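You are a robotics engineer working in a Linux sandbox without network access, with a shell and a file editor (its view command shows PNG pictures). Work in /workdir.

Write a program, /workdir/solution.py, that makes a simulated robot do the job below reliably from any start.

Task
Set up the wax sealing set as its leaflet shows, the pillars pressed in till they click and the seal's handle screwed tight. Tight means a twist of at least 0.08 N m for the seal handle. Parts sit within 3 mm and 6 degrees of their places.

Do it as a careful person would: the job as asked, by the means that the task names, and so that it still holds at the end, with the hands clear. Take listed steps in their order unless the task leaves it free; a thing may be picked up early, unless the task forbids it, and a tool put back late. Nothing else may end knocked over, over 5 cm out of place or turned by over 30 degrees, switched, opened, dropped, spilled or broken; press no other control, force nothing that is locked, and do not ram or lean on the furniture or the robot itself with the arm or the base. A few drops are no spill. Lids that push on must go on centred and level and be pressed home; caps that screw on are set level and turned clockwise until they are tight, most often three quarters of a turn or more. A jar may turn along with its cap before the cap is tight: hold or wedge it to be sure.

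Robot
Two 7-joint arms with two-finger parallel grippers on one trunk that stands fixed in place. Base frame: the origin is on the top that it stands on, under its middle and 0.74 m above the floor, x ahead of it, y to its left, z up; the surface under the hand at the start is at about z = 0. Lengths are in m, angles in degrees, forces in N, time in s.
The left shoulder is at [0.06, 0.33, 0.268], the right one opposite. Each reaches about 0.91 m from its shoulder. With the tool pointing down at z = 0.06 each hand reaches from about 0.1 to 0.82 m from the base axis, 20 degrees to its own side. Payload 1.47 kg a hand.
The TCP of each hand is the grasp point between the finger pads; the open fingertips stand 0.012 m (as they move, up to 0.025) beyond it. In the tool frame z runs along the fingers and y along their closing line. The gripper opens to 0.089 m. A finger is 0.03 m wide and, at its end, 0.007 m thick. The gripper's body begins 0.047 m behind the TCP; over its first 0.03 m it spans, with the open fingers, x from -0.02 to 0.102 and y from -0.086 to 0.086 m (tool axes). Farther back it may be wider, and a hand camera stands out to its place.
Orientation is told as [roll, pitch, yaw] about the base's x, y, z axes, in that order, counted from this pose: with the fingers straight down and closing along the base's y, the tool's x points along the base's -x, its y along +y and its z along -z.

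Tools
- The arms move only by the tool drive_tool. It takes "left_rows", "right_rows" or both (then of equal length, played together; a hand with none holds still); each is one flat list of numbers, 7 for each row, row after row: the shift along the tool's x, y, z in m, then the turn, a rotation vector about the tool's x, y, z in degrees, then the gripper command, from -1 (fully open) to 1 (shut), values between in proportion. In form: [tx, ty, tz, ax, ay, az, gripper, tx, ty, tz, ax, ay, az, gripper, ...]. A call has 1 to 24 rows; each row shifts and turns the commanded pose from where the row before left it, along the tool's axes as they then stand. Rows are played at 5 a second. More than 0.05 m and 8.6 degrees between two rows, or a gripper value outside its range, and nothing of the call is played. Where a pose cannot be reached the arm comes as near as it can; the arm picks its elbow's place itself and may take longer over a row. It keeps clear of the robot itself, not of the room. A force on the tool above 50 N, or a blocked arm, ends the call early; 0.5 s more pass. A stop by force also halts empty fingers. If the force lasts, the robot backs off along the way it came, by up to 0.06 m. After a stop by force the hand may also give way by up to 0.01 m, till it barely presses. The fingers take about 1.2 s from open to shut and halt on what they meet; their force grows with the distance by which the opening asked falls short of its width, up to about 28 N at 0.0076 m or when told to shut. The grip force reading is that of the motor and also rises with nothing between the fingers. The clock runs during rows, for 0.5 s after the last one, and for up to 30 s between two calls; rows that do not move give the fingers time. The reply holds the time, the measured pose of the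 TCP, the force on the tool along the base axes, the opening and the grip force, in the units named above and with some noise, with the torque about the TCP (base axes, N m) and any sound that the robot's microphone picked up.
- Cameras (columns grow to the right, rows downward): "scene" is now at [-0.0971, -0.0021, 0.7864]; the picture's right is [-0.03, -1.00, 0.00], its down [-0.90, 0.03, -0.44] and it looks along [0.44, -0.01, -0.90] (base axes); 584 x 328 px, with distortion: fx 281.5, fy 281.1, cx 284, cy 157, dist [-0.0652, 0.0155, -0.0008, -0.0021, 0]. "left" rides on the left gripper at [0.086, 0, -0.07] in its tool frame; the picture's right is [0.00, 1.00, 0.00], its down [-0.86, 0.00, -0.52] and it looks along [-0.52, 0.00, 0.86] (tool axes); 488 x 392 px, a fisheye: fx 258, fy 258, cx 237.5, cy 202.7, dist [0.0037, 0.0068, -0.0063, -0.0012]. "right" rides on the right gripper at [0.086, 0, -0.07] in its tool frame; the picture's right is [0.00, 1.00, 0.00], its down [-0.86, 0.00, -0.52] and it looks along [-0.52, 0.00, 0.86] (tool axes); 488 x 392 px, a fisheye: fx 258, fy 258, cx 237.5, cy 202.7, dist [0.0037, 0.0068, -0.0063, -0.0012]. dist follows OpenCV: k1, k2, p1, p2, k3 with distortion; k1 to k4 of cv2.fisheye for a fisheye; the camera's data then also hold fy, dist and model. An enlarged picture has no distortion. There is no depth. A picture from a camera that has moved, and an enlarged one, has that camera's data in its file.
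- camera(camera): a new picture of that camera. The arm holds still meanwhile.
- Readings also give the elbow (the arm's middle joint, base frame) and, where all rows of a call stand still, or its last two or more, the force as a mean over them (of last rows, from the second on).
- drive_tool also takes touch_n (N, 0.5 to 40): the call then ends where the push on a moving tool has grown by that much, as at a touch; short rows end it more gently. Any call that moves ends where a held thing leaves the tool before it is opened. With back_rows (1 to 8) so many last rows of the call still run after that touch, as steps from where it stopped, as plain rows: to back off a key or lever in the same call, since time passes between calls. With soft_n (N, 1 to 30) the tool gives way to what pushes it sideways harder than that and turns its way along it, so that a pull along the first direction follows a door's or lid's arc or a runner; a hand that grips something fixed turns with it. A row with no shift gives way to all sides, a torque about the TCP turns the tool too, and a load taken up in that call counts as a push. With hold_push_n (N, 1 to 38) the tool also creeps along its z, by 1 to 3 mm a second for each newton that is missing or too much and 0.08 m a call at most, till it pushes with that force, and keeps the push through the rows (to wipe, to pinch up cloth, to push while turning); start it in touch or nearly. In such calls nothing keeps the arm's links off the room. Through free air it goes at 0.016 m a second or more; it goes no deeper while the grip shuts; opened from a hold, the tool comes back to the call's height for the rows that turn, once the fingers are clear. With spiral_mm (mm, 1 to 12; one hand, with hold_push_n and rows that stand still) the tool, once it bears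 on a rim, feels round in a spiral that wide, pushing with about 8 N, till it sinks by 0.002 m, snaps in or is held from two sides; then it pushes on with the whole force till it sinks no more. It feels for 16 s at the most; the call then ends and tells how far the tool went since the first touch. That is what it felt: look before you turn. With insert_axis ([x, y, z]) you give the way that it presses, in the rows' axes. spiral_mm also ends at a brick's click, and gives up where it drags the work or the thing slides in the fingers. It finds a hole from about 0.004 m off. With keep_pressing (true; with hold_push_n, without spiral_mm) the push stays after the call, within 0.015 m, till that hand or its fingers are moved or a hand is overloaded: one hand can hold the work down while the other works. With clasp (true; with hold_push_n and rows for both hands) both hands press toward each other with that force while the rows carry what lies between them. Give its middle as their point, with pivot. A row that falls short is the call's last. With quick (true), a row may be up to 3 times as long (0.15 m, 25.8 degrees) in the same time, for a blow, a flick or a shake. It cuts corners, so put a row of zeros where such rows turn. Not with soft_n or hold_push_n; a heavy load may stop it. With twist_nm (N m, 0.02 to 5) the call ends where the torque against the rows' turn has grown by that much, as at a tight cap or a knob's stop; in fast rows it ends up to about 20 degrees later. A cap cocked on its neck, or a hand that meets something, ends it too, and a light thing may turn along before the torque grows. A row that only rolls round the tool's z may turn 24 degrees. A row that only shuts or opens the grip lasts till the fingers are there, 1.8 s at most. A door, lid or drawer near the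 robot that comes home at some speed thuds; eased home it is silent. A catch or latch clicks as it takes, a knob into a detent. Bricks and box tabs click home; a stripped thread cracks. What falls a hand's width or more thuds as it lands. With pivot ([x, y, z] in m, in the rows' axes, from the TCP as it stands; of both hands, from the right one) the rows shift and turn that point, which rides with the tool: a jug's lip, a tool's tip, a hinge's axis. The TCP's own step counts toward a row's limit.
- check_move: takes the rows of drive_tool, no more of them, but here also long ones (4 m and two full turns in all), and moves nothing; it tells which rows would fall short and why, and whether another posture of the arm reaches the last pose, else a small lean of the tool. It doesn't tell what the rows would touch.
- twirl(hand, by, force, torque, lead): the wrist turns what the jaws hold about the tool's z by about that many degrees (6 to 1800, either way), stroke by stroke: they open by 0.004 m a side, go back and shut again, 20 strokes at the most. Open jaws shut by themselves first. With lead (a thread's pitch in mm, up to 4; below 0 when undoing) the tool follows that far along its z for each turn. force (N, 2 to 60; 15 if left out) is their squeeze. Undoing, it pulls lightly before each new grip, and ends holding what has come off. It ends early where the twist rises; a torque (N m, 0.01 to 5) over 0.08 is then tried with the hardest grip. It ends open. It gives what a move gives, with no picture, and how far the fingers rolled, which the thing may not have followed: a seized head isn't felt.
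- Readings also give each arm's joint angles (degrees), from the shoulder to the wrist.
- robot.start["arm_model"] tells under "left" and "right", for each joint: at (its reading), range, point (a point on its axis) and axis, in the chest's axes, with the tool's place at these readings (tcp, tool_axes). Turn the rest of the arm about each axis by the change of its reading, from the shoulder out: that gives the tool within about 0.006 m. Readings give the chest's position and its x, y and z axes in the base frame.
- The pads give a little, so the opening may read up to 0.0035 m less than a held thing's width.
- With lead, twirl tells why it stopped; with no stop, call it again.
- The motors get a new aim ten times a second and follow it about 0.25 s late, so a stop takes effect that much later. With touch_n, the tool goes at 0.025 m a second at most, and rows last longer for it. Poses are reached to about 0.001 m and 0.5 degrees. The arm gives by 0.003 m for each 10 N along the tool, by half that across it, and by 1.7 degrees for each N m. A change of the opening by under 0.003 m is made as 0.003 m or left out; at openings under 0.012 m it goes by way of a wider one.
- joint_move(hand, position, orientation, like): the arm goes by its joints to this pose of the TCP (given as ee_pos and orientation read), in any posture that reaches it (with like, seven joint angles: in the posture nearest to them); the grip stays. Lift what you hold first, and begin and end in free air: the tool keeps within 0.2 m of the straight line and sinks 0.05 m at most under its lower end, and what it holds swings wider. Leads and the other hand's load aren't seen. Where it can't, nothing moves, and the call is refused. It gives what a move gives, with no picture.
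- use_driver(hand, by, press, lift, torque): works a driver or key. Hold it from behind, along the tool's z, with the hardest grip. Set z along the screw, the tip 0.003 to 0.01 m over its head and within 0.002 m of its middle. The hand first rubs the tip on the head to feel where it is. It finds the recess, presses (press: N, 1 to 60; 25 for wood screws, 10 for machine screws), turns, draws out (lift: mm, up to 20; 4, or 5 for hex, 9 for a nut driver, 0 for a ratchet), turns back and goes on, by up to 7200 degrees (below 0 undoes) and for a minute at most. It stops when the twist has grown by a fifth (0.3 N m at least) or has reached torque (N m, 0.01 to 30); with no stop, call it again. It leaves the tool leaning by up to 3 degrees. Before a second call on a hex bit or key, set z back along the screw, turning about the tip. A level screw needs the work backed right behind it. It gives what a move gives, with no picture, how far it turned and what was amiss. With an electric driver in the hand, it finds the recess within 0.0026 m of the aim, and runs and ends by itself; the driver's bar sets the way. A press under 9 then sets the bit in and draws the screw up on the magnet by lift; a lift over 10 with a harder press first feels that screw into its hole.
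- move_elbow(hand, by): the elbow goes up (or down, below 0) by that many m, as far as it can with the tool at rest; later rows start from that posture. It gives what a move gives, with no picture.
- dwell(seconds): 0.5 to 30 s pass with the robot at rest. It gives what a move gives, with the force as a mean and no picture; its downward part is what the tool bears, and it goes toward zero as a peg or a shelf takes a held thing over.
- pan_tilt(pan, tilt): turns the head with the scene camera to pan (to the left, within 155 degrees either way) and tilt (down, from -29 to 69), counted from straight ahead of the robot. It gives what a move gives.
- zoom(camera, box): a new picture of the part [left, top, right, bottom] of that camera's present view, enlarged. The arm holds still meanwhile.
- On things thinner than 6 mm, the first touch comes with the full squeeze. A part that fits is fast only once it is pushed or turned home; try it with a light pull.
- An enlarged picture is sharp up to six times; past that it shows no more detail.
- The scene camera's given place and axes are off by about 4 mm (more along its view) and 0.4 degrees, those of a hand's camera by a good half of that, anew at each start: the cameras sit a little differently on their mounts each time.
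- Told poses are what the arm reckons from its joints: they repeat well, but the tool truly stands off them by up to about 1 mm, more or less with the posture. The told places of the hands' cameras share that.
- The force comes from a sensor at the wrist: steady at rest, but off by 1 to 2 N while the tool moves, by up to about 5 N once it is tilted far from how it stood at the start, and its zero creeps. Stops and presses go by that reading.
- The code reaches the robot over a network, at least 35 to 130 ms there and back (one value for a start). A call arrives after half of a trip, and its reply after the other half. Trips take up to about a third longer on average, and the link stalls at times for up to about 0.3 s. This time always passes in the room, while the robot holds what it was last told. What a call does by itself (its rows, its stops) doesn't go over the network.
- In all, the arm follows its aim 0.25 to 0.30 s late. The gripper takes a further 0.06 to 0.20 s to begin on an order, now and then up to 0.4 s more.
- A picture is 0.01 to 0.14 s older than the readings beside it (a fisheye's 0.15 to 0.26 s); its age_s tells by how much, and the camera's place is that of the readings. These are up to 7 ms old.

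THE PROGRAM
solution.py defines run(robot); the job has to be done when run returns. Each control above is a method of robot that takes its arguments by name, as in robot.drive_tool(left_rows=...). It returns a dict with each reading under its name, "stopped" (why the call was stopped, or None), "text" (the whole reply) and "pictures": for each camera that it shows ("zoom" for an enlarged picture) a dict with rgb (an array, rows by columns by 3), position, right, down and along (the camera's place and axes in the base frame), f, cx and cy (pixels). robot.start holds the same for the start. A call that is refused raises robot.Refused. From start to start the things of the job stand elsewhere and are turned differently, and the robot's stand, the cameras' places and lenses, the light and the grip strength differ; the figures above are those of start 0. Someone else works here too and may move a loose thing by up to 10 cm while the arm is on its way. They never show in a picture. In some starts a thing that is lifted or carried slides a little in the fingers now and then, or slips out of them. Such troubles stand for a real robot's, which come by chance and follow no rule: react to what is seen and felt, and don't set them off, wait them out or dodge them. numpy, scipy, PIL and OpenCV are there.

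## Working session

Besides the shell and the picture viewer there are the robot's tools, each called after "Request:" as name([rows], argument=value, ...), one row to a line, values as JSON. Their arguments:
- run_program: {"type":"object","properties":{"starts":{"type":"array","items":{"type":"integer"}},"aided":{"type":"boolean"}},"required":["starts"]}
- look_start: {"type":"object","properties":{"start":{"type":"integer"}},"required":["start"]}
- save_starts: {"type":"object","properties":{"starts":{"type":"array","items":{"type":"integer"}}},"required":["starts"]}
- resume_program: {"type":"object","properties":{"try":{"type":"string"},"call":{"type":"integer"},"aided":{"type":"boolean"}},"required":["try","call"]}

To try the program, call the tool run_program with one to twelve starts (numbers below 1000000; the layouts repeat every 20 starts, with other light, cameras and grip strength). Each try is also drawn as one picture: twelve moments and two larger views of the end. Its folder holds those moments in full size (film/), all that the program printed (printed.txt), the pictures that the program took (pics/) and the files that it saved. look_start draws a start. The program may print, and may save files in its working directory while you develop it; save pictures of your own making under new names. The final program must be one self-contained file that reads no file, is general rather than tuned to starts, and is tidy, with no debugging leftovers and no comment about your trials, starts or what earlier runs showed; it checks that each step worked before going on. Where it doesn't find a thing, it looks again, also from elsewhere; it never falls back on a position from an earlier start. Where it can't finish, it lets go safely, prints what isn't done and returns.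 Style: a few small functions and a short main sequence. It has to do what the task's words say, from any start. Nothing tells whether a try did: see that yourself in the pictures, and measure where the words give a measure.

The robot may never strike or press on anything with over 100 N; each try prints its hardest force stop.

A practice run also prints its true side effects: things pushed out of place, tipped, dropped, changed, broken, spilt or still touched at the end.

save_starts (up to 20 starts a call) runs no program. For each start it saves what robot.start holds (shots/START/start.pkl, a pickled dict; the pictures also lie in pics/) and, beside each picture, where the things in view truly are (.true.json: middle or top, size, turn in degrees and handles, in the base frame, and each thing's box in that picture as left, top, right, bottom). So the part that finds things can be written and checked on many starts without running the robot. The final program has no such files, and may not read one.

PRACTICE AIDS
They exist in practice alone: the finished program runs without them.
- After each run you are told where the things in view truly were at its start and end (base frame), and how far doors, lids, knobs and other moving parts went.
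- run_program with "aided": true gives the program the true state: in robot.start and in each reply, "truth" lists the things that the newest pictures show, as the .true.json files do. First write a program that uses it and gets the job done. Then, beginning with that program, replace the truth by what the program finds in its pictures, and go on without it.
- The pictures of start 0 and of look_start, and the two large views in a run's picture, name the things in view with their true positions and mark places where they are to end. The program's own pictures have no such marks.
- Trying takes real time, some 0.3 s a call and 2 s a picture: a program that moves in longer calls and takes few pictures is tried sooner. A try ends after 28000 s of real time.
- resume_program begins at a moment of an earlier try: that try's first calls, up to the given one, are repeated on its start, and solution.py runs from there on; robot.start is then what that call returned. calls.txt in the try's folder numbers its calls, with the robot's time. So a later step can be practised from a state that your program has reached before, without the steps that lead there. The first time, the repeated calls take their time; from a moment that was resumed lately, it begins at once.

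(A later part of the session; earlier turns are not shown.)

```bash
cd /workdir && cat src/g_job.py src/h_main.py dev/help.py dev/build.sh dev/drops.py dev/p.py
```

```text
# ---------------------------------------------------------------- planning a move

STEEPEST = 61
RELEASE = 0.009
# How deep the fingers bite, how much wider than the part they open, and what room they keep from other things.
ROOMY = (0.01, 0.007, 0.005, 0.003), (0.018, 0.01), 0.0008
TIGHT = (0.005, 0.003, 0.0015), (0.01, 0.006), 0.0008
GRAZING = (0.003, 0.0015), (0.005,), -0.0025


@dataclass
class Move:
    arm: Arm
    grasp: np.ndarray             # the tool's pose in the part's frame
    width: float
    gap: float                    # how much wider the fingers open
    goal: np.ndarray = None       # the part's pose at the end
    final: bool = True


def grasps(part, T, bites):
    """Tool poses in the part's frame, each with the width to grip and how poor a hold it gives. The pinch lies
    by the bite within the pad's end and, where the pad leans, within its lower side."""
    for rank, (point, width) in enumerate(part.pinches):
        rolls = range(0, 360, 10) if point[0] else (0,)
        frames = [spin(X, roll) @ spin(Z, yaw) @ DOWN for roll in rolls for yaw in range(0, 360, min(part.step, 180))]
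        for R in (np.array(frames)[:, None] @ [spin(Y, lean) for lean in np.arange(-180, 180, 7.5)]).reshape(-1, 3, 3):
            slope, _, down = T[2, :3] @ R
            for bite in bites if -down > np.cos(np.radians(STEEPEST)) else ():
                offset = (0.0155 - max(bite, 0.004)) * min(1, max(-1, 2 * slope)), 0, bite - tip_reach(width)
                yield pose(point + R @ offset, R), width, 2 * rank + 0.012 / bite + 5 * (point[0] * R[0, 0] > 0)


def free_spots(rig, part):
    """Points on the board with room around them for the part and the fingers, the handiest first."""
    reach = 0.085 if part in (LADLE, STOVE) else 0.06

    def cost(point):
        free = rig.clearance(around(point + 0.01 * Z, reach / 2), [part.name, "board", "table"]) + reach / 2
        near = min(np.hypot(*(point - arm.points[0])[:2]) for arm in rig.arms)
        return 30 * max(0, reach - free) + 4 * max(0, 0.3 - near) + abs(point[0] - 0.29) + 0.3 * abs(point[1])

    chosen = []
    for point in sorted(apply(rig.place_of("board"), box(range(-270, 271, 15), range(-90, 91, 15), (8,))), key=cost):
        if len(chosen) < 6 and all(np.linalg.norm(point - earlier) > 0.05 for earlier in chosen):
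            chosen.append(point)
    return chosen


class Planner:
    """Finds grips and stopovers that get a part to its seat."""

    def __init__(self, rig, part):
        self.rig, self.part, self.known, self.spots = rig, part, {}, free_spots(rig, part)
        self.bites, self.gaps, self.room = ROOMY

    def fits(self, arm, tool, width, gap):
        """Whether the hand has room at this pose, shut or opened by the gap, and on its way back, and the arm gets there."""
        def has_room():
            shut, opened = (hand_shape(round(1000 * opening)).cloud for opening in (width, width + gap))
            ways = [(tool, opened), (tool, shut), (tool, opened - 0.02 * Z), (tool, opened - 0.04 * Z),
                    (shifted(tool, 0.05 * Z), opened - 0.04 * Z)]
            return (apply(tool, shut)[:, 2].min() > self.room
                    and all(self.rig.clearance(apply(T, cloud), [self.part.name], 0.001) > self.room for T, cloud in ways))

        def gets_there():
            return all(self.rig.reaches(arm, T) for T in (tool, tool @ pose(-0.04 * Z), shifted(tool, 0.09 * Z)))

        place = (tool.round(3) + 0.0).tobytes()
        region = (tool[:3] * (30, 30, 30, 60)).round().astype(int).tobytes()
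        for key, test in (((place, width, gap, self.room), has_room), ((region, arm), gets_there)):
                self.known[key] = test()
            if not self.known[key]:
                return False
        return True

    def transfers(self, T, goals, final):
        """Ways for one hand to take the part from T to one of the goals, which lie the same way up; the handiest first."""
        options, ends = [], (T, goals[0])
        strain = {arm: 8 * sum(arm.strain(end[:3, 3]) for end in ends) for arm in self.rig.arms}
        tools = {arm: T[:3, :3].T @ arm.tool[:3, 0] for arm in self.rig.arms}
        for grasp, width, flaw in grasps(self.part, T, self.bites):
            leans = np.degrees(np.arccos(np.clip([-end[2] @ grasp[:, 2] for end in ends], -1, 1)))
            for arm in self.rig.arms if leans[1] < (self.part.lean + 1 if final else STEEPEST) else ():
                options.append((flaw + leans @ leans / 400 + strain[arm] - tools[arm] @ grasp[:3, 0] / 3, arm, grasp, width))
        for _, arm, grasp, width in sorted(options, key=lambda option: option[0]):
            if self.fits(arm, T @ grasp, width, self.gaps[-1]):
                gap = next(gap for gap in self.gaps if self.fits(arm, T @ grasp, width, gap))
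                for goal in sorted(goals, key=lambda goal: 3 * abs(goal[0, 2]) - (goal @ grasp)[0, 0]):
                    if self.fits(arm, goal @ grasp, width, RELEASE):
                        yield Move(arm, grasp, width, gap, goal, final)

    def stopovers(self):
        """For each tilt and free spot, the poses in which the part can be set down there."""
        shape = self.part.shape
        for R, point in product([spin(Y, tilt) for tilt in self.part.tilts], self.spots):
            centred = pose(-(R @ shape.middle) * (1, 1, 0) - (shape.corners @ R[2]).min() * Z, R)
            poses = [pose(point, spin(Z, a)) @ centred for a in range(0, 360, 30)]
            poses = [T for T in poses if self.rig.clearance(apply(T, shape.points), [self.part.name, "board"]) > 0.004]
            yield from [poses] if poses else []

    def first_move(self, T, stops):
        """The first move of a way from T to the seat by so many stopovers, or None."""
        part = self.part
        if not stops:
            home = self.rig.place_of(FOOT.name) @ part.seat
            return next(self.transfers(T, [home @ turn(Z, a) for a in range(0, 360, part.step)], True), None)
        for goals in self.stopovers():
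            for move in islice(self.transfers(T, goals, False), 2):
                if self.first_move(move.goal, stops - 1):
                    return move
        return None

    def plan(self):
        for (self.bites, self.gaps, self.room), stops in product((ROOMY, TIGHT, GRAZING), range(3)):
            move = self.first_move(self.rig.place_of(self.part.name), stops)
            if move:
                return move
        self.rig.shunned.clear()
        raise Trouble(f"the {self.part.name} can't be gripped where it lies")


# ---------------------------------------------------------------- handling

def grip(rig, part, move):
    """Takes hold of the part, after a last look from just above it."""
    arm, grasp, T, arm.span = move.arm, move.grasp, rig.place_of(part.name), move.width
    rig.park(rig.other(arm))
    arm.jaws(move.width + move.gap)
    rig.travel(arm, T @ grasp @ pose(-0.04 * Z))
    view = rig.picture(arm.side, around(apply(T, part.shape.middle), part.shape.radius + 0.01), part.name)
    seen, score = fit(part.shape, [view], T, (0.002, 0.002, 1e-5, 0.01, 0.01, 0.3), 0.003)
    note('last look', mm(inverse(T) @ seen), round(score, 2), round(view.edges(part.shape, seen, 0.001)[4].sum(), 2))
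    if score < 0.3 * view.edges(part.shape, seen, 0.001)[4].sum():
        rig.aim = None
        raise Trouble(f"the {part.name} is no longer where it was")
    tool = seen @ grasp
    arm.slide(tool @ pose(-0.03 * Z), within=0.0005)
    if not arm.creep(tool, 5, 0.002) or np.linalg.norm((arm.tool - tool)[:3, 3]) < 0.0015:
        arm.jaws(0)
    say(arm, 'gripped')
    if not arm.holds():
        arm.withdraw(move.width + move.gap)
        raise Trouble(f"the fingers missed the {part.name}")
    hold = inverse(arm.tool) @ seen
    squared = swing(hold[:3, :3] @ grasp[:3, 1], Y) @ hold[:3, :3]
    pinch = apply(grasp, 0.018 * Z)
    arm.load, arm.source = (part, pose(apply(hold, pinch) * (1, 0, 1) - squared @ pinch, squared)), arm.tool
    del rig.things[part.name]


def let_go(rig, arm):
    part, hold = arm.load
    rig.things[part.name], arm.load = (part.shape, arm.tool @ hold), None
    arm.withdraw(arm.span + RELEASE)


def sight(rig, arm):
    """Measures where the held part is with all three cameras, each set right by how it sees what takes the part."""
    part, hold = arm.load
    if not arm.holds():
        raise Trouble(f"the {part.name} slipped out of the fingers")
    base, T, views = STOVE if part is LADLE else FOOT, arm.tool @ hold, []
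    place, close = rig.place_of(base.name), around(apply(T, part.shape.middle), part.shape.radius + 0.01)
    for camera in (arm.side, rig.other(arm).side, "scene"):
        view = rig.picture(camera, np.vstack([close, apply(place, base.shape.corners)]), base.name)
        score = fit(base.shape, [view], place, FIXED, 0.005, mount_doubt=MOUNT)[1]
        note(' ', camera, round(score, 2), mm(inverse(place) @ view.camera @ inverse(view.told @ rig.mounts[camera]) @ place))
        if camera == arm.side:
            wide, view = view, rig.picture(camera, close, part.name)
            T, view.camera = wide.camera @ inverse(view.camera) @ T, wide.camera
        view.screens = rig.screens(part.name) + rig.hands()
        views += [view] * int(score > 0.3)
    if len(views) < 2:
        rig.doubted = True
        raise Trouble(f"the {base.name} is no longer where it was")
    seen, score = best_fit(part.shape, views, [shifted(T, d * Z) for d in (0, -0.004, 0.004, -0.008)],
                           penalty=lambda slid: 8 * abs(slid[2, 3] - T[2, 3]), doubt=(0.002, 0.001, 0.003, 0.5, 3, 0.5),
                           axes=swing(arm.tool[:3, 2], -Z) @ arm.tool[:3, :3])
    note('sight', mm(inverse(arm.tool @ hold) @ seen), deg(inverse(T) @ seen), round(score, 2))
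    if score < 0.25:
        raise Trouble(f"the {part.name} has shifted in the fingers")
    arm.load = part, inverse(arm.tool) @ seen


def insert(rig, arm, goal):
    """Lowers the held part until it is seen in its seat; where it lands on the rim, aims anew and then feels round."""
    part = arm.load[0]
    for attempt in range(5):
        sight(rig, arm)
        tool = goal @ inverse(arm.load[1])
        error = (arm.tool @ arm.load[1] - goal)[:3, 3]
        note('error', (1000 * error).round(1))
        if rig.fast or error[2] < 0.002 and np.hypot(*error[:2]) < 0.002:
            return
        arm.slide(shifted(tool, (part.entry + 0.003) * Z), within=0.0003)
        arm.creep(shifted(tool, -0.003 * (part is not LADLE) * Z), 3 if part is LADLE else 6)
        note('touch', mm(inverse(goal) @ arm.tool @ arm.load[1]), arm.read('wrist_force'))
        if attempt and part is not LADLE and arm.holds() and (arm.tool - tool)[2, 3] > 0.002:
            r = arm.rest(5, hold_push_n=8, spiral_mm=3, insert_axis=(-arm.tool[2, :3]).tolist())
            note('spiral', mm(inverse(goal) @ arm.tool @ arm.load[1]), str(r['stopped'])[:70])
    raise Trouble(f"the {part.name} does not go in")


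def carry(rig, part):
    """Takes the part to its seat, or a step towards it."""
    move = Planner(rig, part).plan()
    note('plan', move.arm.side, move.final, mm(move.grasp), deg(move.grasp @ pose(R=DOWN)), move.width, move.gap, mm(move.goal))
    arm = move.arm
    grip(rig, part, move)
    arm.slide(shifted(arm.tool, (0.006 + part.entry) * Z), step=0.005, within=0.003)
    rig.fast, tool = False, move.goal @ inverse(arm.load[1])
    rig.travel(arm, shifted(tool, (0.012 + part.entry * move.final) * Z))
    if move.final:
        insert(rig, arm, move.goal)
    else:
        arm.creep(shifted(tool, -0.004 * Z), 3)
    if part is KNOB and move.final:
        screw(rig, arm)
    let_go(rig, arm)


def recover(rig, arm):
    """After a mishap: puts back what the hand still holds, or notes where it fell, and gets clear."""
    if arm.load and arm.holds():
        with suppress(Trouble):
            rig.travel(arm, shifted(arm.source, 0.025 * Z))
        arm.creep(arm.source if np.linalg.norm((arm.tool - arm.source)[:2, 3]) < 0.01 else shifted(arm.tool, -arm.tool[2, 3] * Z), 3)
        let_go(rig, arm)
    elif arm.load:
        (part, hold), arm.load = arm.load, None
        rig.things[part.name] = part.shape, pose((arm.tool @ hold)[:3, 3] * (1, 1, 0)) @ part.rests[-1]
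    rig.park(arm)


# ---------------------------------------------------------------- fastening

def from_above(rig, part, point, opening):
    """An arm and a pose with the fingers straight down at the point."""
    for arm in rig.by_ease(point):
        for tool in sorted((upright(point, yaw) for yaw in range(0, 360, 30)), key=lambda T: -arm.tool[:3, 0] @ T[:3, 0]):
            if rig.reaches(arm, tool) and rig.clearance(apply(tool, hand_shape(opening).cloud), [part.name]) > 0.001:
                return arm, tool
    rig.shunned.clear()
    raise Trouble(f"no hand gets over the {part.name}")


def press(rig, part):
    """Pushes a pillar down with shut fingers until it clicks. The arm gives sideways under load, which would
    cock the pillar, so each step also takes that drift back."""
    arm, tool = from_above(rig, part, apply(rig.place_of(part.name), (0.062 + tip_reach(0)) * Z), 0)
    rig.park(rig.other(arm))
    arm.jaws(0)
    rig.travel(arm, shifted(tool, 0.015 * Z))
    arm.slide(shifted(tool, 0.004 * Z), within=0.0005)
    if not arm.creep(shifted(tool, -0.004 * Z), 3):
        raise Trouble(f"the fingers missed the top of {part.name}")
    start, zero, steps = arm.tool, arm.read("wrist_force")[2], []
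    while not rig.fast and arm.read("wrist_force")[2] - zero < 42 and len(steps) < 40:
        steps.append((start - arm.tool)[:3, 3] * (1, 1, 0) - 0.0015 * Z)
        if arm.play([shifted(arm.tool, steps[-1])] * 3)["stopped"]:
            steps = []
            break
    note('pressed', len(steps), arm.read('wrist_force'), mm(inverse(start) @ arm.tool), rig.fast)
    arm.drive(line(arm.tool, shifted(arm.tool, 0.015 * Z - sum(steps)), 0.005))
    if not rig.fast:
        rig.aim, rig.things[part.name] = None, (part.shape, rig.place_of(part.name) @ END_FOR_END)
        raise Trouble(f"{part.name} does not click with this end down")


def screw(rig, arm):
    """Turns the handle on until the twist rises, and then tries it once more."""
    stops = 0
    for _ in range(5):
        reply = rig.call("twirl", hand=arm.side, by=90 if stops else 900, force=20, torque=0.14, lead=1000 * PITCH)
        note('twirl', reply['stopped'], reply.get('fingers rolled'), reply.get('strokes'), arm.read('ee_pos'), arm.read('wrist_force'))
        arm.grip = 1 - 2 * float(arm.read("grip_width")) / OPEN
        stops = stops + 1 if "twist" in (reply["stopped"] or "") else 0
        if stops == 2:
            rig.fast = True
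            return


def fasten(rig, part):
    """Presses or screws a seated part home where it needs that; tells whether it is done."""
    if part in PILLARS and not rig.fast:
        press(rig, part)
    if part is KNOB and not (rig.fast and off_seat(rig, part)[2, 3] < 0.0017 - THREAD):
        T, rig.fast = rig.place_of(part.name), False
        point, width = part.pinches[0]
        arm, tool = from_above(rig, part, apply(T, point) + (tip_reach(width) - 0.01) * Z, 40)
        grip(rig, part, Move(arm, inverse(T) @ tool, width, 0.04 - width))
        screw(rig, arm)
        let_go(rig, arm)
        return False
    return True


# ---------------------------------------------------------------- the job

def in_place(rig, part):
    """Looks whether the part sits in its seat; where it seems just off, the slate may have moved instead."""
    locate(rig, part)
    if rig.doubted or not seated(rig, part) and np.linalg.norm(off_seat(rig, part)[:3, 3]) < 0.015:
        seen = rig.things[part.name]
        locate(rig, FOOT)
        rig.things[part.name], rig.doubted = seen, False
    note('==', part.name, 'seat', mm(off_seat(rig, part)), deg(off_seat(rig, part)), seated(rig, part))
    return seated(rig, part)


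def persist(rig, step, what):
    """Repeats a step, getting clear after each mishap, until it tells that it is done."""
    rig.shunned, rig.fast = [], False
    for _ in range(16):
        try:
            if step():
                return
        except Trouble as trouble:
            print(f"{what}: {trouble}; trying again")
            note('TROUBLE', what, trouble)
            rig.shunned += [rig.aim, (rig.aim[0], rig.aim[0].tool)] if rig.aim else []
            for arm in rig.arms:
                with suppress(Trouble):
                    recover(rig, arm)
    raise Trouble(f"{what} did not work out")


def install(rig, part):
    def step():
        return fasten(rig, part) if in_place(rig, part) else carry(rig, part)
    rig.placed = [other for other in rig.placed if other is not part]
    checkpoint(rig, part.name)
    persist(rig, step, f"putting in the {part.name}")
    rig.placed.append(part)


def run(robot):
    rig = Rig(robot)
    try:
        persist(rig, lambda: get_bearings(rig), "finding the set")
        for part in (CANDLE, *PILLARS, CANDLE, STOVE, LADLE, SEAL, KNOB):
            install(rig, part)
        if not in_place(rig, LADLE):
            install(rig, STOVE)
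            install(rig, LADLE)
        print("The set stands as its leaflet shows.")
    except Trouble as trouble:
        print(f"Gave up, as {trouble}. Not done:", ", ".join(part.name for part in PARTS if part not in rig.placed) or "the last check")
    for arm in rig.arms:
        with suppress(Trouble):
            recover(rig, arm)


import pickle, time
def save(pic,name): pickle.dump(pic,open(name+'.pkl','wb'))
def mm(T): return (T[:3,3]*1000).round(1)
def deg(T): return np.degrees(rotvec(T[:3,:3])).round(1)
LOG=[]; CALLS=[0]
def note(*a): open('log.txt','a').write(f'[{CALLS[0]}] '+' '.join(str(x) for x in a)+'\n')
def truth(rig,name): return [t for t in rig.robot.start['truth'] if t['name']==name]
_call=Rig.call
def call(self,name,**o):
    CALLS[0]+=1
    r=_call(self,name,**o)
    h=re.findall(r'^heard: .*',r['text'],re.M)
    if h: note('HEARD',h,name)
    if r.get('stopped') and 'changed by as much' not in r['stopped']: note('STOP',name,r['stopped'][:200])
    return r
Rig.call=call
SHAPES={k:v for k,v in globals().items() if isinstance(v,Shape)}
def checkpoint(g,tag):
    names={id(v):k for k,v in SHAPES.items()}
    pickle.dump(dict(things={k:(names[id(s)],T) for k,(s,T) in g.things.items()},mounts=g.mounts,tints=g.tints,head=g.head,fast=g.fast,placed=[p.name for p in g.placed],start=g.robot.start,
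        arms=[(a.grip,a.load and (a.load[0].name,a.load[1])) for a in g.arms],calls=CALLS[0]),open(f'ck_{CALLS[0]}.pkl','wb'))
    note('CHECKPOINT',tag,g.last['time_s'],'cpu',round(time.process_time()))
def restore(robot,path):
    D=pickle.load(open(path,'rb')); now=robot.start; robot.start=D['start']; g=Rig(robot); g.last=now if 'left_ee_pos' in now else robot.dwell(seconds=0.5)
    g.things={k:(SHAPES[s],T) for k,(s,T) in D['things'].items()}; g.mounts,g.tints,g.head,g.fast=D['mounts'],D['tints'],D['head'],D['fast']; CALLS[0]=D['calls']; g.placed=[p for p in PARTS if p.name in D['placed']]
    for a,(grip,load) in zip(g.arms,D['arms']):
        a.grip=grip; a.load=load and (next(p for p in PARTS if p.name==load[0]),load[1])
    return g
def say(arm,tag):
    L=arm.rig.last; h=arm.side
    note(' ',tag,L['time_s'],'z',L[h+'_ee_pos'],'w',L[h+'_grip_width'],'F',L[h+'_wrist_force'],'M',L[h+'_ft_torque'],(L['stopped'] or '')[:90])
_call2=Rig.call
def call2(self,name,**o):
    r=_call2(self,name,**o)
    if name not in ('zoom','camera','check_move'):
        side=o.get('hand') or ('left' if 'left_rows' in o else 'right')
        with open('trace.txt','a') as f:
            f.write(f"{CALLS[0]} {name} {side} n={len(o.get(side+'_rows',()))//7} {r.get(side+'_ee_pos')} {r.get(side+'_orientation')} q={r.get(side+'_joint angles')} w={r.get(side+'_grip_width')} F={r.get(side+'_wrist_force')} {o.get('position','')} {np.round(o.get('like',()))}\n")
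            for l in r['text'].split('\n'):
                if not re.match(r'(time_s|left_|right_|chest|head pan|$)',l): f.write('      '+l[:400]+'\n')
    return r
Rig.call=call2
# dumps for offline work
import copy
_pic=Rig.picture; RAW=[]
_View=View.__init__
def View_init(self,picture,mount,tint,screens):
    _View(self,picture,mount,tint,screens); self.raw=(picture,mount,tint,[(shape_name(s),T) for s,T in screens])
def shape_name(s):
    for k,v in SHAPES.items():
        if v is s: return k
    return int(round(2000*min(abs(s.pieces[3][1][:,1]))))
View.__init__=View_init
def state(g):
    return dict(things={k:(shape_name(s),T) for k,(s,T) in g.things.items()},mounts=g.mounts,tints=g.tints,head=g.head,last={k:v for k,v in g.last.items() if k!='pictures'},
        loads=[a.load and (a.load[0].name,a.load[1],a.span) for a in g.arms],shunned=[(a.side,T) for a,T in g.shunned],truth=TRUTH[0])
TRUTH=[None]
def picture2(self,*a,**k):
    v=_pic(self,*a,**k); RAW.append(v.raw); del RAW[:-6]; return v
Rig.picture=picture2
_call3=Rig.call
def call3(self,name,**o):
    r=_call3(self,name,**o)
    if name=='zoom' and 'truth' in r: TRUTH[0]=r['truth']
    return r
Rig.call=call3
DUMP=True
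_sight,_close_fit,_plan=sight,close_fit,Planner.plan
def sight(rig,arm):
    st=state(rig); RAW.clear()
    try: _sight(rig,arm)
    finally:
        if DUMP: pickle.dump(dict(st,truth=TRUTH[0],side=arm.side,raw=list(RAW),result=arm.load[1]),open(f'sight_{CALLS[0]}.pkl','wb'))
def close_fit(rig,part,views,T):
    r=_close_fit(rig,part,views,T)
    if DUMP: pickle.dump(dict(state(rig),part=part.name,raw=[v.raw for v in views],prior=T,result=r),open(f'fit_{CALLS[0]}.pkl','wb'))
    return r
def plan2(self):
    t0=time.process_time()
    if DUMP: pickle.dump(dict(state(self.rig),part=self.part.name),open(f'plan_{CALLS[0]}.pkl','wb'))
    try: return _plan(self)
    finally:
        if time.process_time()-t0>5: note('plantime',round(time.process_time()-t0))
Planner.plan=plan2
#!/bin/bash
cd /workdir; cat src/[a-h]_*.py dev/help.py "$@" > solution.py; python3 -c "import ast;ast.parse(open('solution.py').read())"
# test harness: lets go of the first carry of some parts on the way
import os
_drive,_carry=Arm.drive,carry
DROP={}; HR=np.random.default_rng(int(time.time()*1000)%100000+os.getpid())
def drive(self,path):
    if self.load and DROP.get(self.load[0].name)==1 and len(path)>3 and np.hypot(*(path[-1]-path[0])[:2,3])>0.03:
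        DROP[self.load[0].name]=0
        k=int(HR.integers(0,max(1,len(path)*0.8)))
        rows,last=[],self.tool
        for i,T in enumerate((path+[path[-1]]*4)[:min(k+4,24)]):
            st=inverse(last)@T; rows+=[*st[:3,3],*np.degrees(rotvec(st[:3,:3])),self.grip if i<k else 1-2*(self.span+0.008)/OPEN]; last=T
        self.grip=rows[-1]
        self.rig.call('drive_tool',**{self.side+'_rows':[float(v) for v in rows]})
        note('DROPPED',self.load[0].name,self.read('ee_pos'))
        raise Trouble('test drop')
    return _drive(self,path)
Arm.drive=drive
for p in PARTS: DROP[p.name]=int(HR.random()<PDROP)
PDROP=0.5
```

View /workdir/start0/pics/000_scene.png

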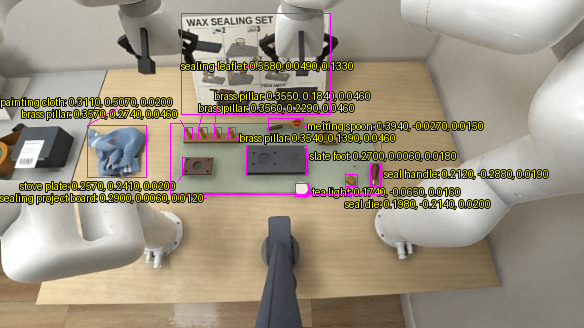

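```bash
cd /workdir && ls runs | tail -8 && cat dev/lg.sh dev/off.py dev/ed.py dev/last.py dev/m3.py; ls runs/033*
```

```text
027_start5
028_start5
029_start5
030_start8
031_start11
032_start11
033_start14
033_start17
#!/bin/bash
# compact log
grep -v "gripped\|CHECKPOINT\|HEARD.*snap\|STOP.*it sank\|STOP twirl" /workdir/runs/$1/log.txt | sed 's/  */ /g; s/\[ /[/g; s/ \]/]/g; s/stopped in row [0-9]* //' | cut -c1-${2:-130} | awk '{ if ($2=="fit"||$2=="TROUBLE"||$2=="bearings") printf "\n%s", $0; else {$1=""; printf " |%s", $0} }'; echo
import sys,json,pickle,glob,time,numpy as np
sys.path.insert(0,'/workdir')
import solution as S
from solution import *
from PIL import Image
S.note=lambda *a:None
def pic(path):
    d=json.load(open(path[:-4]+'.json')); d={k:(np.array(v) if isinstance(v,list) else v) for k,v in d.items()}
    d['rgb']=np.array(Image.open(path).convert('RGB')); return d
def truths(s):
    out={}
    for f in glob.glob(f'/workdir/shots/{s%20}/pics/*.true.json'):
        for t in json.load(open(f))['things']: out[t['name'],tuple(t['centre'])]=t
    return list(out.values())
def tr(s,name): return [t for t in truths(s) if name in t['name']]
def ckpt(run,call=None):
    fs=sorted(glob.glob(f'/workdir/runs/{run}/ck_*.pkl'),key=lambda f:int(f.split('ck_')[1][:-4]))
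    fs=[f for f in fs if call is None or int(f.split('ck_')[1][:-4])<=call]
    class Rb:
        Refused=Exception
        def dwell(s,**k): return s.start
    r=Rb(); r.start=pickle.load(open(fs[-1],'rb'))['start']
    return restore(r,fs[-1])
def zooms(run):
    """call number -> picture file"""
    calls=[l.split() for l in open(f'/workdir/runs/{run}/calls.txt')]
    return dict(zip([int(c[0]) for c in calls if c[-1]=='zoom'],sorted(glob.glob(f'/workdir/runs/{run}/pics/*_zoom.png'),key=lambda f:int(f.split('/')[-1].split('_')[0]))))
def views_at(run,call,rig,subject,side,n=2):
    z=zooms(run); ks=[k for k in z if k<=call][-n:]
    return [View(pic(z[k]),rig.mounts[side],rig.tints[side],rig.screens(subject)) for k in ks]
def draw(views,items,path='/tmp/a.png',scale=1.5):
    ims=[]
    for v in views:
        im=cv2.resize(v.rgb.clip(0,255).astype('uint8'),None,fx=scale,fy=scale)
        for (shape,T),c in zip(items,[(0,255,0),(255,0,255),(0,255,255),(255,255,0)]):
            p,_=shape.outline(apply(inverse(T),v.camera[:3,3]))
            for x,y in (v.pixels(apply(T,p))+0.5)*scale: cv2.circle(im,(int(x),int(y)),1,c,-1)
        ims.append(im)
    h=max(i.shape[0] for i in ims)
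    Image.fromarray(np.hstack([np.pad(i,((0,h-i.shape[0]),(0,0),(0,0))) for i in ims])).save(path)
def sub(p,pairs):
    p='/workdir/src/'+p; s=open(p).read()
    for a,b in pairs:
        assert s.count(a)==1,(p,a,s.count(a))
        s=s.replace(a,b)
    open(p,'w').write(s)
def between(p,a,b,new):
    p='/workdir/src/'+p; s=open(p).read(); i=s.index(a); j=s.index(b,i) if b else len(s)
    open(p,'w').write(s[:i]+new+s[j:])
import sys,glob
from PIL import Image
run=sys.argv[1]; a=int(sys.argv[2]); b=int(sys.argv[3]) if len(sys.argv)>3 else None
f=sorted(glob.glob(f'/workdir/runs/{run}/pics/*.png'))[a:b]; print([x[-13:] for x in f])
ims=[Image.open(x).convert('RGB') for x in f]
n=min(len(ims),4); S=400
o=Image.new('RGB',(n*S,S*((len(ims)+n-1)//n)))
for k,i in enumerate(ims):
    i.thumbnail((S,S)); o.paste(i,(k%n*S,k//n*S))
o.save('/tmp/a.png')
def run(robot):
    rig=Rig(robot); R=np.random.default_rng(1)
    for a in rig.arms: rig.park(a)
    out=[]; shown=0
    for arm in rig.arms:
      for s in (-arm.sign,arm.sign):
        for yaw in (0,90,180,270):
            T=upright((0.33,s*0.2,0.16),yaw)
            if not rig.reaches(arm,T): continue
            rig.travel(arm,T)
            for k in range(22):
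                a=R.uniform(-60,110); d=R.uniform(0.06,0.16)
                p=np.array([0.06+d*np.cos(np.radians(a)),s*(0.33-d*np.sin(np.radians(a))),R.uniform(0.03,0.25)])
                G=pose(p,spin(spin(Z,R.uniform(0,360))@X,R.uniform(0,35))@upright(p,yaw+R.uniform(-45,45))[:3,:3])
                path=[line(arm.tool,G,1)[0]]; n=23
                lean=rotvec(arm.tool[:3,:3].T@G[:3,:3])
                path=[pose(arm.tool[:3,3]+(p-arm.tool[:3,3])*i/n,arm.tool[:3,:3]@cv2.Rodrigues(lean*i/n)[0]) for i in range(1,n+1)]
                rows,last=[],arm.tool
                for P in path:
                    st=inverse(last)@P; rows+=[*st[:3,3],*np.degrees(rotvec(st[:3,:3])),-1]; last=P
                r=robot.check_move(**{arm.side+'_rows':[float(v) for v in rows]})
                if shown<3: print(r['text'][:500]); shown+=1
                out.append((arm.side,[x.read('joint angles') for x in rig.arms],path,r['text']))
        rig.park(arm)
    pickle.dump((robot.start,out),open('probe.pkl','wb'))
runs/033_start14:
calls.txt
ck_138.pkl
ck_191.pkl
ck_249.pkl
ck_310.pkl
ck_315.pkl
ck_35.pkl
ck_380.pkl
ck_426.pkl
ck_467.pkl
ck_85.pkl
film
film.png
fit_124.pkl
fit_144.pkl
fit_174.pkl
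fit_196.pkl
fit_234.pkl
fit_254.pkl
fit_293.pkl
fit_315.pkl
fit_325.pkl
fit_355.pkl
fit_359.pkl
fit_367.pkl
fit_371.pkl
fit_380.pkl
fit_391.pkl
fit_426.pkl
fit_43.pkl
fit_438.pkl
fit_467.pkl
fit_473.pkl
fit_500.pkl
fit_523.pkl
fit_556.pkl
fit_565.pkl
fit_80.pkl
fit_85.pkl
fit_89.pkl
fit_94.pkl
log.txt
pics
plan_144.pkl
plan_196.pkl
plan_254.pkl
plan_325.pkl
plan_359.pkl
plan_371.pkl
plan_391.pkl
plan_43.pkl
plan_438.pkl
plan_473.pkl
plan_500.pkl
plan_523.pkl
plan_94.pkl
printed.txt
sight_109.pkl
sight_116.pkl
sight_159.pkl
sight_166.pkl
sight_212.pkl
sight_219.pkl
sight_226.pkl
sight_270.pkl
sight_277.pkl
sight_285.pkl
sight_340.pkl
sight_347.pkl
sight_411.pkl
sight_418.pkl
sight_453.pkl
sight_460.pkl
sight_538.pkl
sight_545.pkl
sight_66.pkl
sight_73.pkl
solution.py
trace.txt

runs/033_start17:
calls.txt
ck_129.pkl
ck_216.pkl
ck_275.pkl
ck_364.pkl
ck_369.pkl
ck_407.pkl
ck_442.pkl
ck_45.pkl
ck_488.pkl
ck_559.pkl
ck_569.pkl
ck_81.pkl
film
film.png
fit_115.pkl
fit_134.pkl
fit_153.pkl
fit_164.pkl
fit_199.pkl
fit_227.pkl
fit_258.pkl
fit_280.pkl
fit_293.pkl
fit_319.pkl
fit_352.pkl
fit_369.pkl
fit_376.pkl
fit_407.pkl
fit_411.pkl
fit_442.pkl
fit_450.pkl
fit_488.pkl
fit_493.pkl
fit_516.pkl
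fit_52.pkl
fit_548.pkl
fit_552.pkl
fit_559.pkl
fit_563.pkl
fit_569.pkl
fit_574.pkl
fit_81.pkl
fit_86.pkl
log.txt
pics
plan_134.pkl
plan_164.pkl
plan_227.pkl
plan_293.pkl
plan_319.pkl
plan_376.pkl
plan_411.pkl
plan_450.pkl
plan_493.pkl
plan_516.pkl
plan_52.pkl
plan_86.pkl
printed.txt
sight_100.pkl
sight_107.pkl
sight_184.pkl
sight_191.pkl
sight_243.pkl
sight_250.pkl
sight_337.pkl
sight_344.pkl
sight_393.pkl
sight_400.pkl
sight_426.pkl
sight_433.pkl
sight_467.pkl
sight_474.pkl
sight_481.pkl
sight_531.pkl
sight_538.pkl
sight_67.pkl
sight_74.pkl
solution.py
trace.txt
```

```bash
cd /workdir && dev/lg.sh 033_start17 150 | cut -c1-700; cat dev/t10.py | head -30; cat dev/t14.py dev/t15.py
```

```text
 | board 0.41
[45] bearings {'table': (0, 0, 0, 0), 'trunk': (0, 0, 0, 0), 'board': (343, -74, 0, -90), 'holders': (343, -74, 0, -90), 'leaflet': (500, 49, 0, -92), | level 0.7 0.82 0.82
[52] fit tea light [239.9 -142.6 8.8] 0.0 0.82 | == tea light seat [102.4 -85. -14.2] [-0. 0. -0.9] False | plan left True [-0. 0. 31.2] [0. 0. 180.] 0.038 0.01 [323.6 -39.2 23.] | last look [-0.1 0.1 -0.] 0.88 1.0 | left 0.9 [-1.3 0.2 -0.3] | right 0.93 [-0.3 3.5 -0.] | scene 0.89 [-0.6 1.9 -0.8] | sight [-0.5 1.7 -0.] [-0. -0.8 -0.] 0.68 | error [-0.7 1.6 17.] | touch [-0.1 -0.1 1.1] [0.1 0.5 0.4] | left 0.91 [-1. 0.1 -0.3] | right 0.93 [-0.3 3.5 -0.] | scene 0.89 [-0.6 1.8 -0.6] | sight [-0.1 0.1 -0.6] [-0.4 0.9 0.] 0.61 | error [-0.2 -0.1 0.5] | level 0.5 0.95 0.95
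[81] fit tea light [324.3 -41.1 24.] 0.0 0.95 | == tea light seat [1.9 0.6 1.] [-0. -0. -139.3] True | level 0.3 0.76 0.75
[86] fit pillar 1 [404.5 60.6 15.5] 0.0 0.75 | == pillar 1 seat [-66.8 101. -6.5] [0. 0. 175.8] False | plan left True [0. 0. 59.] [0. 0. 90.] 0.012 0.018 [304.2 -7.4 22.] | last look [0.3 -0.1 -0.] 0.82 1.0 | left 0.89 [-1.4 0.5 -0.6] | right 0.93 [-0.4 3.4 -0.1] | scene 0.86 [-0.7 1.8 -0.6] | sight [1.3 1.1 -0.1] [0. 0.2 -0.] 0.57 | error [-1.7 1.6 17.9] | touch [-0.3 -0.1 0.3] [-0.1 1.6 4.6] | left 0.89 [-1.2 0.4 -0.6] | right 0.93 [-0.4 3.5 -0.1] | scene 0.86 [-0.7 1.9 -0.6] | sight [0.2 -0. 0.] [-0.3 0.4 -0.] 0.46 | error [0.1 -0.1 0.3] | level 0.4 0.68 0.66
[115] fit pillar 1 [304.8 -8.7 21.8] 0.0 0.66 | == pillar 1 seat [1.3 0.6 -0.2] [0. 0. 150.] True | pressed 9 [-1.4 1.1 21.4] [-0.6 -0.2 1.4] True | level 0.1 0.77 0.77
[134] fit pillar 2 [404.4 150.3 15.2] 0.0 0.77 | == pillar 2 seat [-156.5 64.1 -6.8] [-0. 0. 14.2] False | plan left True [0. 0. 59.] [0. 0. 75.] 0.012 0.018 [342.2 -7. 22.] | last look [-0. -0. -0.] 0.83 1.0 | STOP drive_tool (left hand): the held thing left the tool; the commanded pose is now the measured one
[143] TROUBLE putting in the pillar 2 the left hand was stopped: (left hand): the held thing left the tool; the commanded pose is now the measured one
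[153] fit pillar 2 [406.8 150.7 30.7] 112.4 0.1
[164] fit pillar 2 [487.2 116.4 7.1] 90.3 0.81 | == pillar 2 seat [-183.6 145.7 -15.2] [-0.6 89.7 0.4] False | plantime 6 | plan right True [-22.9 -6.1 51.4] [5.9 -44.7 14.2] 0.012 0.005 [342.2 -7. 22.] | last look [-0. -0.9 -0.8] 0.75 1.0 | right 0.91 [0.3 -0.1 1.1] | left 0.66 [-2. 2.8 -2.3] | scene 0.87 [-0.7 1.7 -0.4] | sight [1.4 -0.1 -0.] [-0.2 0.4 0.] 0.7 | error [-1.9 0.4 18.1] | touch [0. 0. 0.5] [-0.7 -0.2 1.8] | right 0.92 [-0. 0.1 1.1] | left 0.64 [-1.5 2.5 -2.8] | scene 0.87 [-0.8 1.5 -0.1] | sight [-0.3 -0.2 0.1] [-0.6 0.5 -0.] 0.76 | error [0.3 0.1 0.6] | level 0.2 0.76 0.72
[199] fit pillar 2 [342.7 -7.5 22.2] 0.0 0.72 | == pillar 2 seat [0.5 0.4 0.3] [-0. -0. -179.1] True | pressed 10 [-0.3 -0.1 23.7] [0.1 0.3 1.7] True | level 0.3 0.8 0.79
[227] fit pillar 3 [404.8 195.6 77.6] 180.0 0.79 | == pillar 3 seat [-265.8 103.1 -6.3] [0. -0. -93.9] False | plan left True [0. 0. 59.] [-0. -0. -90.] 0.012 0.018 [305. -71.4 22.] | last look [0.1 0.1 -0.] 0.8 1.0 | left 0.91 [-1.7 -0.1 -0.2] | right 0.93 [-0.8 3.4 -0.3] | scene 0.84 [-0.6 1.7 -0.3] | sight [-1.2 -0.5 -0.7] [-0.1 -0.2 0.] 0.57 | error [-1.1 1.9 17.8] | touch [0.2 0.1 0.5] [-0.9 0.7 0.6] | left 0.91 [-1.4 -0.1 -0.] | right 0.93 [-0.9 3.3 -0.3] | scene 0.84 [-0.6 1.7 -0.4] | sight [-0.1 0.1 -0.2] [0.3 -0.1 0.] 0.48 | error [0.2 -0.1 0.3] | level 0.5 0.64 0.61
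[258] fit pillar 3 [305.1 -73. 22.7] 0.0 0.61 | == pillar 3 seat [1.5 -0. 0.7] [-0. -0. 2.3] True | pressed 11 [-2.3 2.8 25.6] [0.6 -0.5 1.5] True | level 5.9 0.22 0.11
[280] fit pillar 4 [414. 104.4 14.9] 5.9 0.0
[293] fit pillar 4 [307.7 115.4 13.3] 90.1 0.72 | == pillar 4 seat [-186.8 -33. -8.6] [-0.5 90.1 -0.2] False | plan right False [-22. 0. 44.] [-127.3 0. 127.3] 0.012 0.018 [373.4 -359.7 13.9] | last look [0. -0.1 -0.2] 0.81 1.0
[319] fit pillar 4 [375.6 -358. 14.1] 89.6 0.75 | == pillar 4 seat [287.5 29. -8.] [-1.267e+02 -1.000e-01 1.277e+02] False | plan left True [-23.7 0. 51.4] [0. -45. 0.] 0.012 0.018 [343. -71. 22.] | last look [-0. -0.1 -2.] 0.61 1.0 | left 0.86 [-1.2 1.3 -0.3] | right 0.92 [-0.8 3.2 -0.4] | scene 0.85 [-0.7 1.9 -0.7] | sight [-0.7 -1.5 0.4] [1. 0.9 0.] 0.66 | error [0.7 1.5 18.9] | touch [-0.4 0.1 0.4] [-0.9 0.2 0.7] | left 0.86 [-1.3 1.6 -0.6] | right 0.91 [-0.8 3.2 -0.5] | scene 0.85 [-0.7 1.7 -0.5] | sight [0.1 0.1 0.1] [1. 0.1 0.] 0.73 | error [0.3 -0.2 0.5] | level 0.5 0.67 0.65
[352] fit pillar 4 [342.9 -72.7 23.] 0.0 0.65 | == pillar 4 seat [1.7 -0.2 1.] [-0. -0. -104.3] True | pressed 6 [-2.1 1. 16.2] [1.1 -0.9 0.8] True | level 0.5 0.93 0.92
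[369] fit tea light [323.9 -41.4 24.] 0.0 0.92 | == tea light seat [2.2 0.2 1.] [0. 0. 152.9] True | level 0.8 0.77 0.75
[376] fit stove plate [304.4 159.1 16.9] 0.0 0.75 | == stove plate seat [-198.5 -16.8 -59.2] [0. 0. 178.7] False | plan left True [-0. 0. 15.7] [0. 0. 0.] 0.056 0.018 [323.6 -39.2 76.2] | last look [0. -0.1 -0.] 0.65 1.0 | left 0.82 [-1.4 0.2 0.1] | right 0.92 [-1.1 3. -0.8] | scene 0.86 [-0.7 1.7 -0.6] | sight [2.3 0.4 -1.3] [-0.1 -0.1 -0.4] 0.73 | error [-1. 2.6 18.] | touch [0.2 -0.1 -0.2] [-0.9 0.3 0.9] | left 0.85 [-1.5 -0.1 -0.2] | right 0.93 [-0.5 3.2 0.] | scene 0.86 [-0.7 1.9 -0.7] | sight [-0.4 0.2 0.1] [0.1 0.2 -1.1] 0.68 | error [-0.2 -0.2 -0.1] | level 0.4 0.76 0.75
[407] fit stove plate [323.5 -40.9 75.8] 0.0 0.75 | == stove plate seat [1.7 -0.1 -0.3] [-0. 0. 178.3] True | level 4.2 0.78 0.56
[411] fit spoon [442.7 3. 8.3] 4.2 0.78 | == spoon seat [40.7 -119.6 -65.5] [-5.9 1.8 169.4] False | plan left True [70.5 0. 33.] [0. 0. 0.] 0.012 0.018 [323.6 -39.2 73.8] | last look [-0.4 -0.1 -0.] 0.85 1.0 | left 0.72 [-0.1 0.1 -0.4] | right 0.73 [-1.2 -3.6 0.1] | scene 0.69 [-0.5 -1.2 0.] | sight [0.2 0.6 0.2] [0.3 -0.2 -0.4] 0.78 | error [-0.9 -0.1 23.7] | touch [0.1 -0.6 -0.7] [-0.6 0.2 0.4] | left 0.87 [-0.7 0.6 -0.] | right 0.73 [-1.8 -3.3 0.] | scene 0.75 [-1.3 -0.7 0.5] | sight [-0.9 0.4 0.2] [0. 0.3 -0.] 0.82 | error [0.2 -0.8 -0.5] | level 0.6 0.88 0.86
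[442] fit spoon [324.1 -39.4 73.6] 0.0 0.86 | == spoon seat [-0.2 -0.4 -0.2] [0. 0. -0.] True | level 0.8 0.62 0.61
[450] fit die [312.2 -371.5 8.1] 0.0 0.61 | == die seat [240.1 -15.6 -15.9] [-0. -0. -127.3] False | plan right True [-0. -0. 31.5] [0. 0. 90.] 0.024 0.018 [324.8 -131.2 24.] | last look [-0.2 0.4 -0.] 0.7 1.0 | right 0.92 [-0.1 1.3 -0.] | left 0.83 [-3. 3.9 -2.2] | scene 0.86 [-0.6 1.7 -0.5] | sight [-0. -0.9 0.5] [-2.3 -0.1 0.] 0.54 | error [0.9 0.2 16.] | touch [-0.4 -0.3 3.6] [0. 0.2 -0.7] | right 0.93 [-0. 0.9 -0.] | left 0.82 [-3.1 3.9 -2.2] | scene 0.86 [-0.6 1.8 -0.6] | sight [0.1 0. -0.1] [0.4 -0. 0.3] 0.43 | error [0.3 -0.3 3.5] | touch [-0.2 -0.2 0.8] [0.1 -0.1 0.3] | right 0.93 [-0.1 1. 0.1] | left 0.82 [-3. 3.8 -2.2] | scene 0.86 [-0.6 1.7 -0.6] | sight [-0.2 0.6 -0.6] [2.4 -0.1
[488] fit die [324.5 -131. 24.4] 0.0 0.78 | == die seat [-0.2 -0.3 0.4] [0. 0. 90.3] True
[493] fit handle [314.7 -164.2 15.6] 82.9 0.65 | == handle seat [32.8 -10.5 -26.4] [17.6 81.6 -20.7] False | plan right False [-20.8 5.6 56.7] [-5.9 -44.7 -14.2] 0.0245 0.01 [252.2 76. 8.] | last look [0.1 0.6 1.] 0.72 1.0 | level 0.3 0.76 0.75
[516] fit handle [251.9 78.2 8.] 0.0 0.75 | == handle seat [-210.3 -70.2 -34.] [-0. 0. -14.9] False | plan right True [-0. -0. 65.] [0. 0. 45.] 0.0245 0.018 [324.8 -131.2 42.] | last look [-0.3 0.5 0.] 0.76 1.0 | right 0.88 [0.2 0.9 0.2] | left 0.83 [-2.9 3.6 -2.1] | scene 0.88 [-0.6 1.7 -0.7] | sight [0.2 -0.7 0.3] [0.1 -0.3 0.] 0.71 | error [-0.3 0.1 17.6] | touch [0.1 -0.8 0.6] [0.5 0.2 0.4] | right 0.89 [-0.1 0.9 0.1] | left 0.81 [-3. 3.8 -2.2] | scene 0.87 [-0.6 1.6 -0.4] | sight [0.3 0.6 -0.1] [0.2 -0.3 0.] 0.69 | error [-0.1 0.4 0.4] | twirl None 900.0 7 [0.3241 -0.1314 0.1054] [0.4 0.4 0.3] | twirl the twist at the wrist rose to the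 torque asked for 529.0 6 [0.3245 -0.1325 0.1043] [0
[548] fit handle [323.8 -131.6 38.9] 0.0 0.69 | == handle seat [0.4 -1. -3.1] [-0. 0. -38.9] True
[552] fit spoon [323. -36.8 71.1] 9.1 0.73 | level 0.3 0.78 0.77
[559] fit slate foot [323.8 -75.9 8.2] 0.0 0.77 | == spoon seat [5.1 0.4 -2.9] [7.4 -5.4 0.5] False | level 0.3 0.73 0.73
[563] fit stove plate [324.1 -38.8 75.9] 0.0 0.73 | level 0.5 0.59 0.58
[569] fit slate foot [323.3 -71.9 6.2] 0.0 0.58 | == stove plate seat [0.9 1.3 1.5] [0. -0. 179.9] True | level 1.9 0.82 0.79
[574] fit spoon [324.5 -38. 73.2] 0.0 0.79 | == spoon seat [-0.2 -1.7 1.2] [-0. -0. 1.1] True
import sys; sys.path.insert(0,'/workdir/dev')
from off import *
class Fake:
    def __init__(s,n): s.start=pickle.load(open(f'/workdir/shots/{n}/start.pkl','rb'))
NAMES={'tea light':'tea light','stove plate':'stove plate','spoon':'melting spoon','die':'seal die','handle':'seal handle'}
def world(s):
    g=Rig(Fake(s)); b,l,f=tr(s,'board')[0],tr(s,'leaflet')[0],tr(s,'slate')[0]
    B=pose((*b['centre'][:2],0),spin(Z,b['yaw']))
    g.things.update(board=(BOARD,B),holders=(HOLDERS,B),leaflet=(LEAFLET,pose((*l['centre'][:2],0),spin(Z,l['yaw']))@pose((0,-0.1,0))))
    g.things[FOOT.name]=SLATE,pose((*f['centre'][:2],0.008),spin(Z,f['yaw']))
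    return g
def settle(g,part,c,R):
    T=pose(np.array(c)-R@part.shape.middle,R)
    return T
def candidates(g,part,t):
    """poses that agree with the told yaw and tilt, the one that penetrates least first"""
    out=[]
    for a in range(0,360,10):
        for b in range(0,360,10):
            R=spin(Z,a)@spin(Y,t['tilt'])@spin(Z,b)
            if t['tilt'] and abs((np.degrees(np.arctan2(R[1,0],R[0,0]))-t['yaw']+180)%360-180)>6: continue
            if not t['tilt']: R=spin(Z,t['yaw'])
            T=settle(g,part,t['centre'],R); P=apply(T,part.shape.points[::3])
            lo,hi=t['foot_top_z']; size=np.array(t['size'])
            ext=np.abs(R[2])@size/2
            out.append((-min(g.clearance(P,[k for k in g.things if k not in('table','board')]),0)+0.3*abs(ext-(hi-lo)/2),T))
            if not t['tilt']: return [T]
    return [T for _,T in sorted(out,key=lambda o:o[0])]
def fill(g,s):
    for p in PARTS:
import sys; sys.path.insert(0,'/workdir/dev')
from off import *
run='026_start14'; g=ckpt(run)
for k,v in g.mounts.items(): print(k,S.mm(v),np.degrees(rotvec(v[:3,:3])).round(2))
print({k:S.mm(v[1]).tolist() for k,v in g.things.items()})
for side in ('left','right'):
  vs=views_at(run,384,g,'stove plate',side); print([v.told[:3,3] for v in vs])
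  Tt=pose((0.254,0.110,0.016),spin(Z,-90))
  T,sc=fit(PLATE,vs,Tt,reach=0.002); print(side,S.mm(T),sc)
  T2,sc=close_fit(STOVE,vs,g.place_of('stove plate')); print(side,S.mm(T2),sc)
  if side=='right': draw(vs,[(PLATE,Tt),(PLATE,T2)])
import sys,re; sys.path.insert(0,'/workdir/dev')
from off import *
from collections import Counter
start,out=pickle.load(open('runs/032_start11/probe.pkl','rb'))
class Rb: pass
r=Rb(); r.start=start; g=Rig(r)
def bones(arm,q):
    T,p,_=arm.forward(q); return [p[0]*(1,1,0),p[1],p[3],p[5],T[:3,3]-0.08*T[:3,2]]
def seg(a,b,n=12): return np.linspace(a,b,n)
def dist(A,B): return np.linalg.norm(A[:,None]-B[None],axis=2).min()
rows=[]
for side,qs,path,text in out:
    i=side=='right'; arm,oth=g.arms[i],g.arms[1-i]; q=qs[i]
    m=re.search(r'\(row (\d+): ([^;]*);',text)
    n=int(m.group(1)) if m else len(path); why=m.group(2) if m else 'ok'
    for k,T in enumerate(path[:n]):
        q=arm.follow(q,T,5)[0]
        if k>=n-2:
            b,o=bones(arm,q),bones(oth,qs[1-i]); cloud=apply(T,hand_shape(89).cloud[::3])
            col=lambda a:min(np.hypot(*(cloud-a.points[0])[:,:2].T))
            rows.append((why if k==n-1 else 'ok',col(oth),dist(seg(b[2],b[3]),np.vstack([seg(o[j],o[j+1]) for j in range(4)])),dist(seg(b[3],b[4]),np.vstack([seg(o[j],o[j+1]) for j in range(4)])),col(arm),np.hypot(*(b[3]-b[1])[:2]),arm.slack(q),np.hypot(*(T[:3,3]-0.22*T[:3,2]-oth.points[0])[:2]),np.hypot(*(T[:3,3]-0.22*T[:3,2]-arm.points[0])[:2]),*q))
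print(Counter(r[0] for r in rows))
np.set_printoptions(precision=3,suppress=True,linewidth=200)
print('cloud-other col, forearm-other, hand-other, cloud-own col, wrist-own, slack, w22 other, w22 own')
for why in set(r[0] for r in rows):
    A=np.array([r[1:9] for r in rows if r[0]==why]); print(why); print(np.percentile(A,[0,10,50,90,100],axis=0))
A=np.array([r[1:9] for r in rows if 'other arm' in r[0]]); print(A[np.argsort(-A[:,0])[:12]])
A=np.array([r[1:] for r in rows if 'itself' in r[0] or 'own' in r[0] or 'robot' in r[0]]); print(A[np.argsort(-A[:,3])[:12]] if len(A) else '')
```

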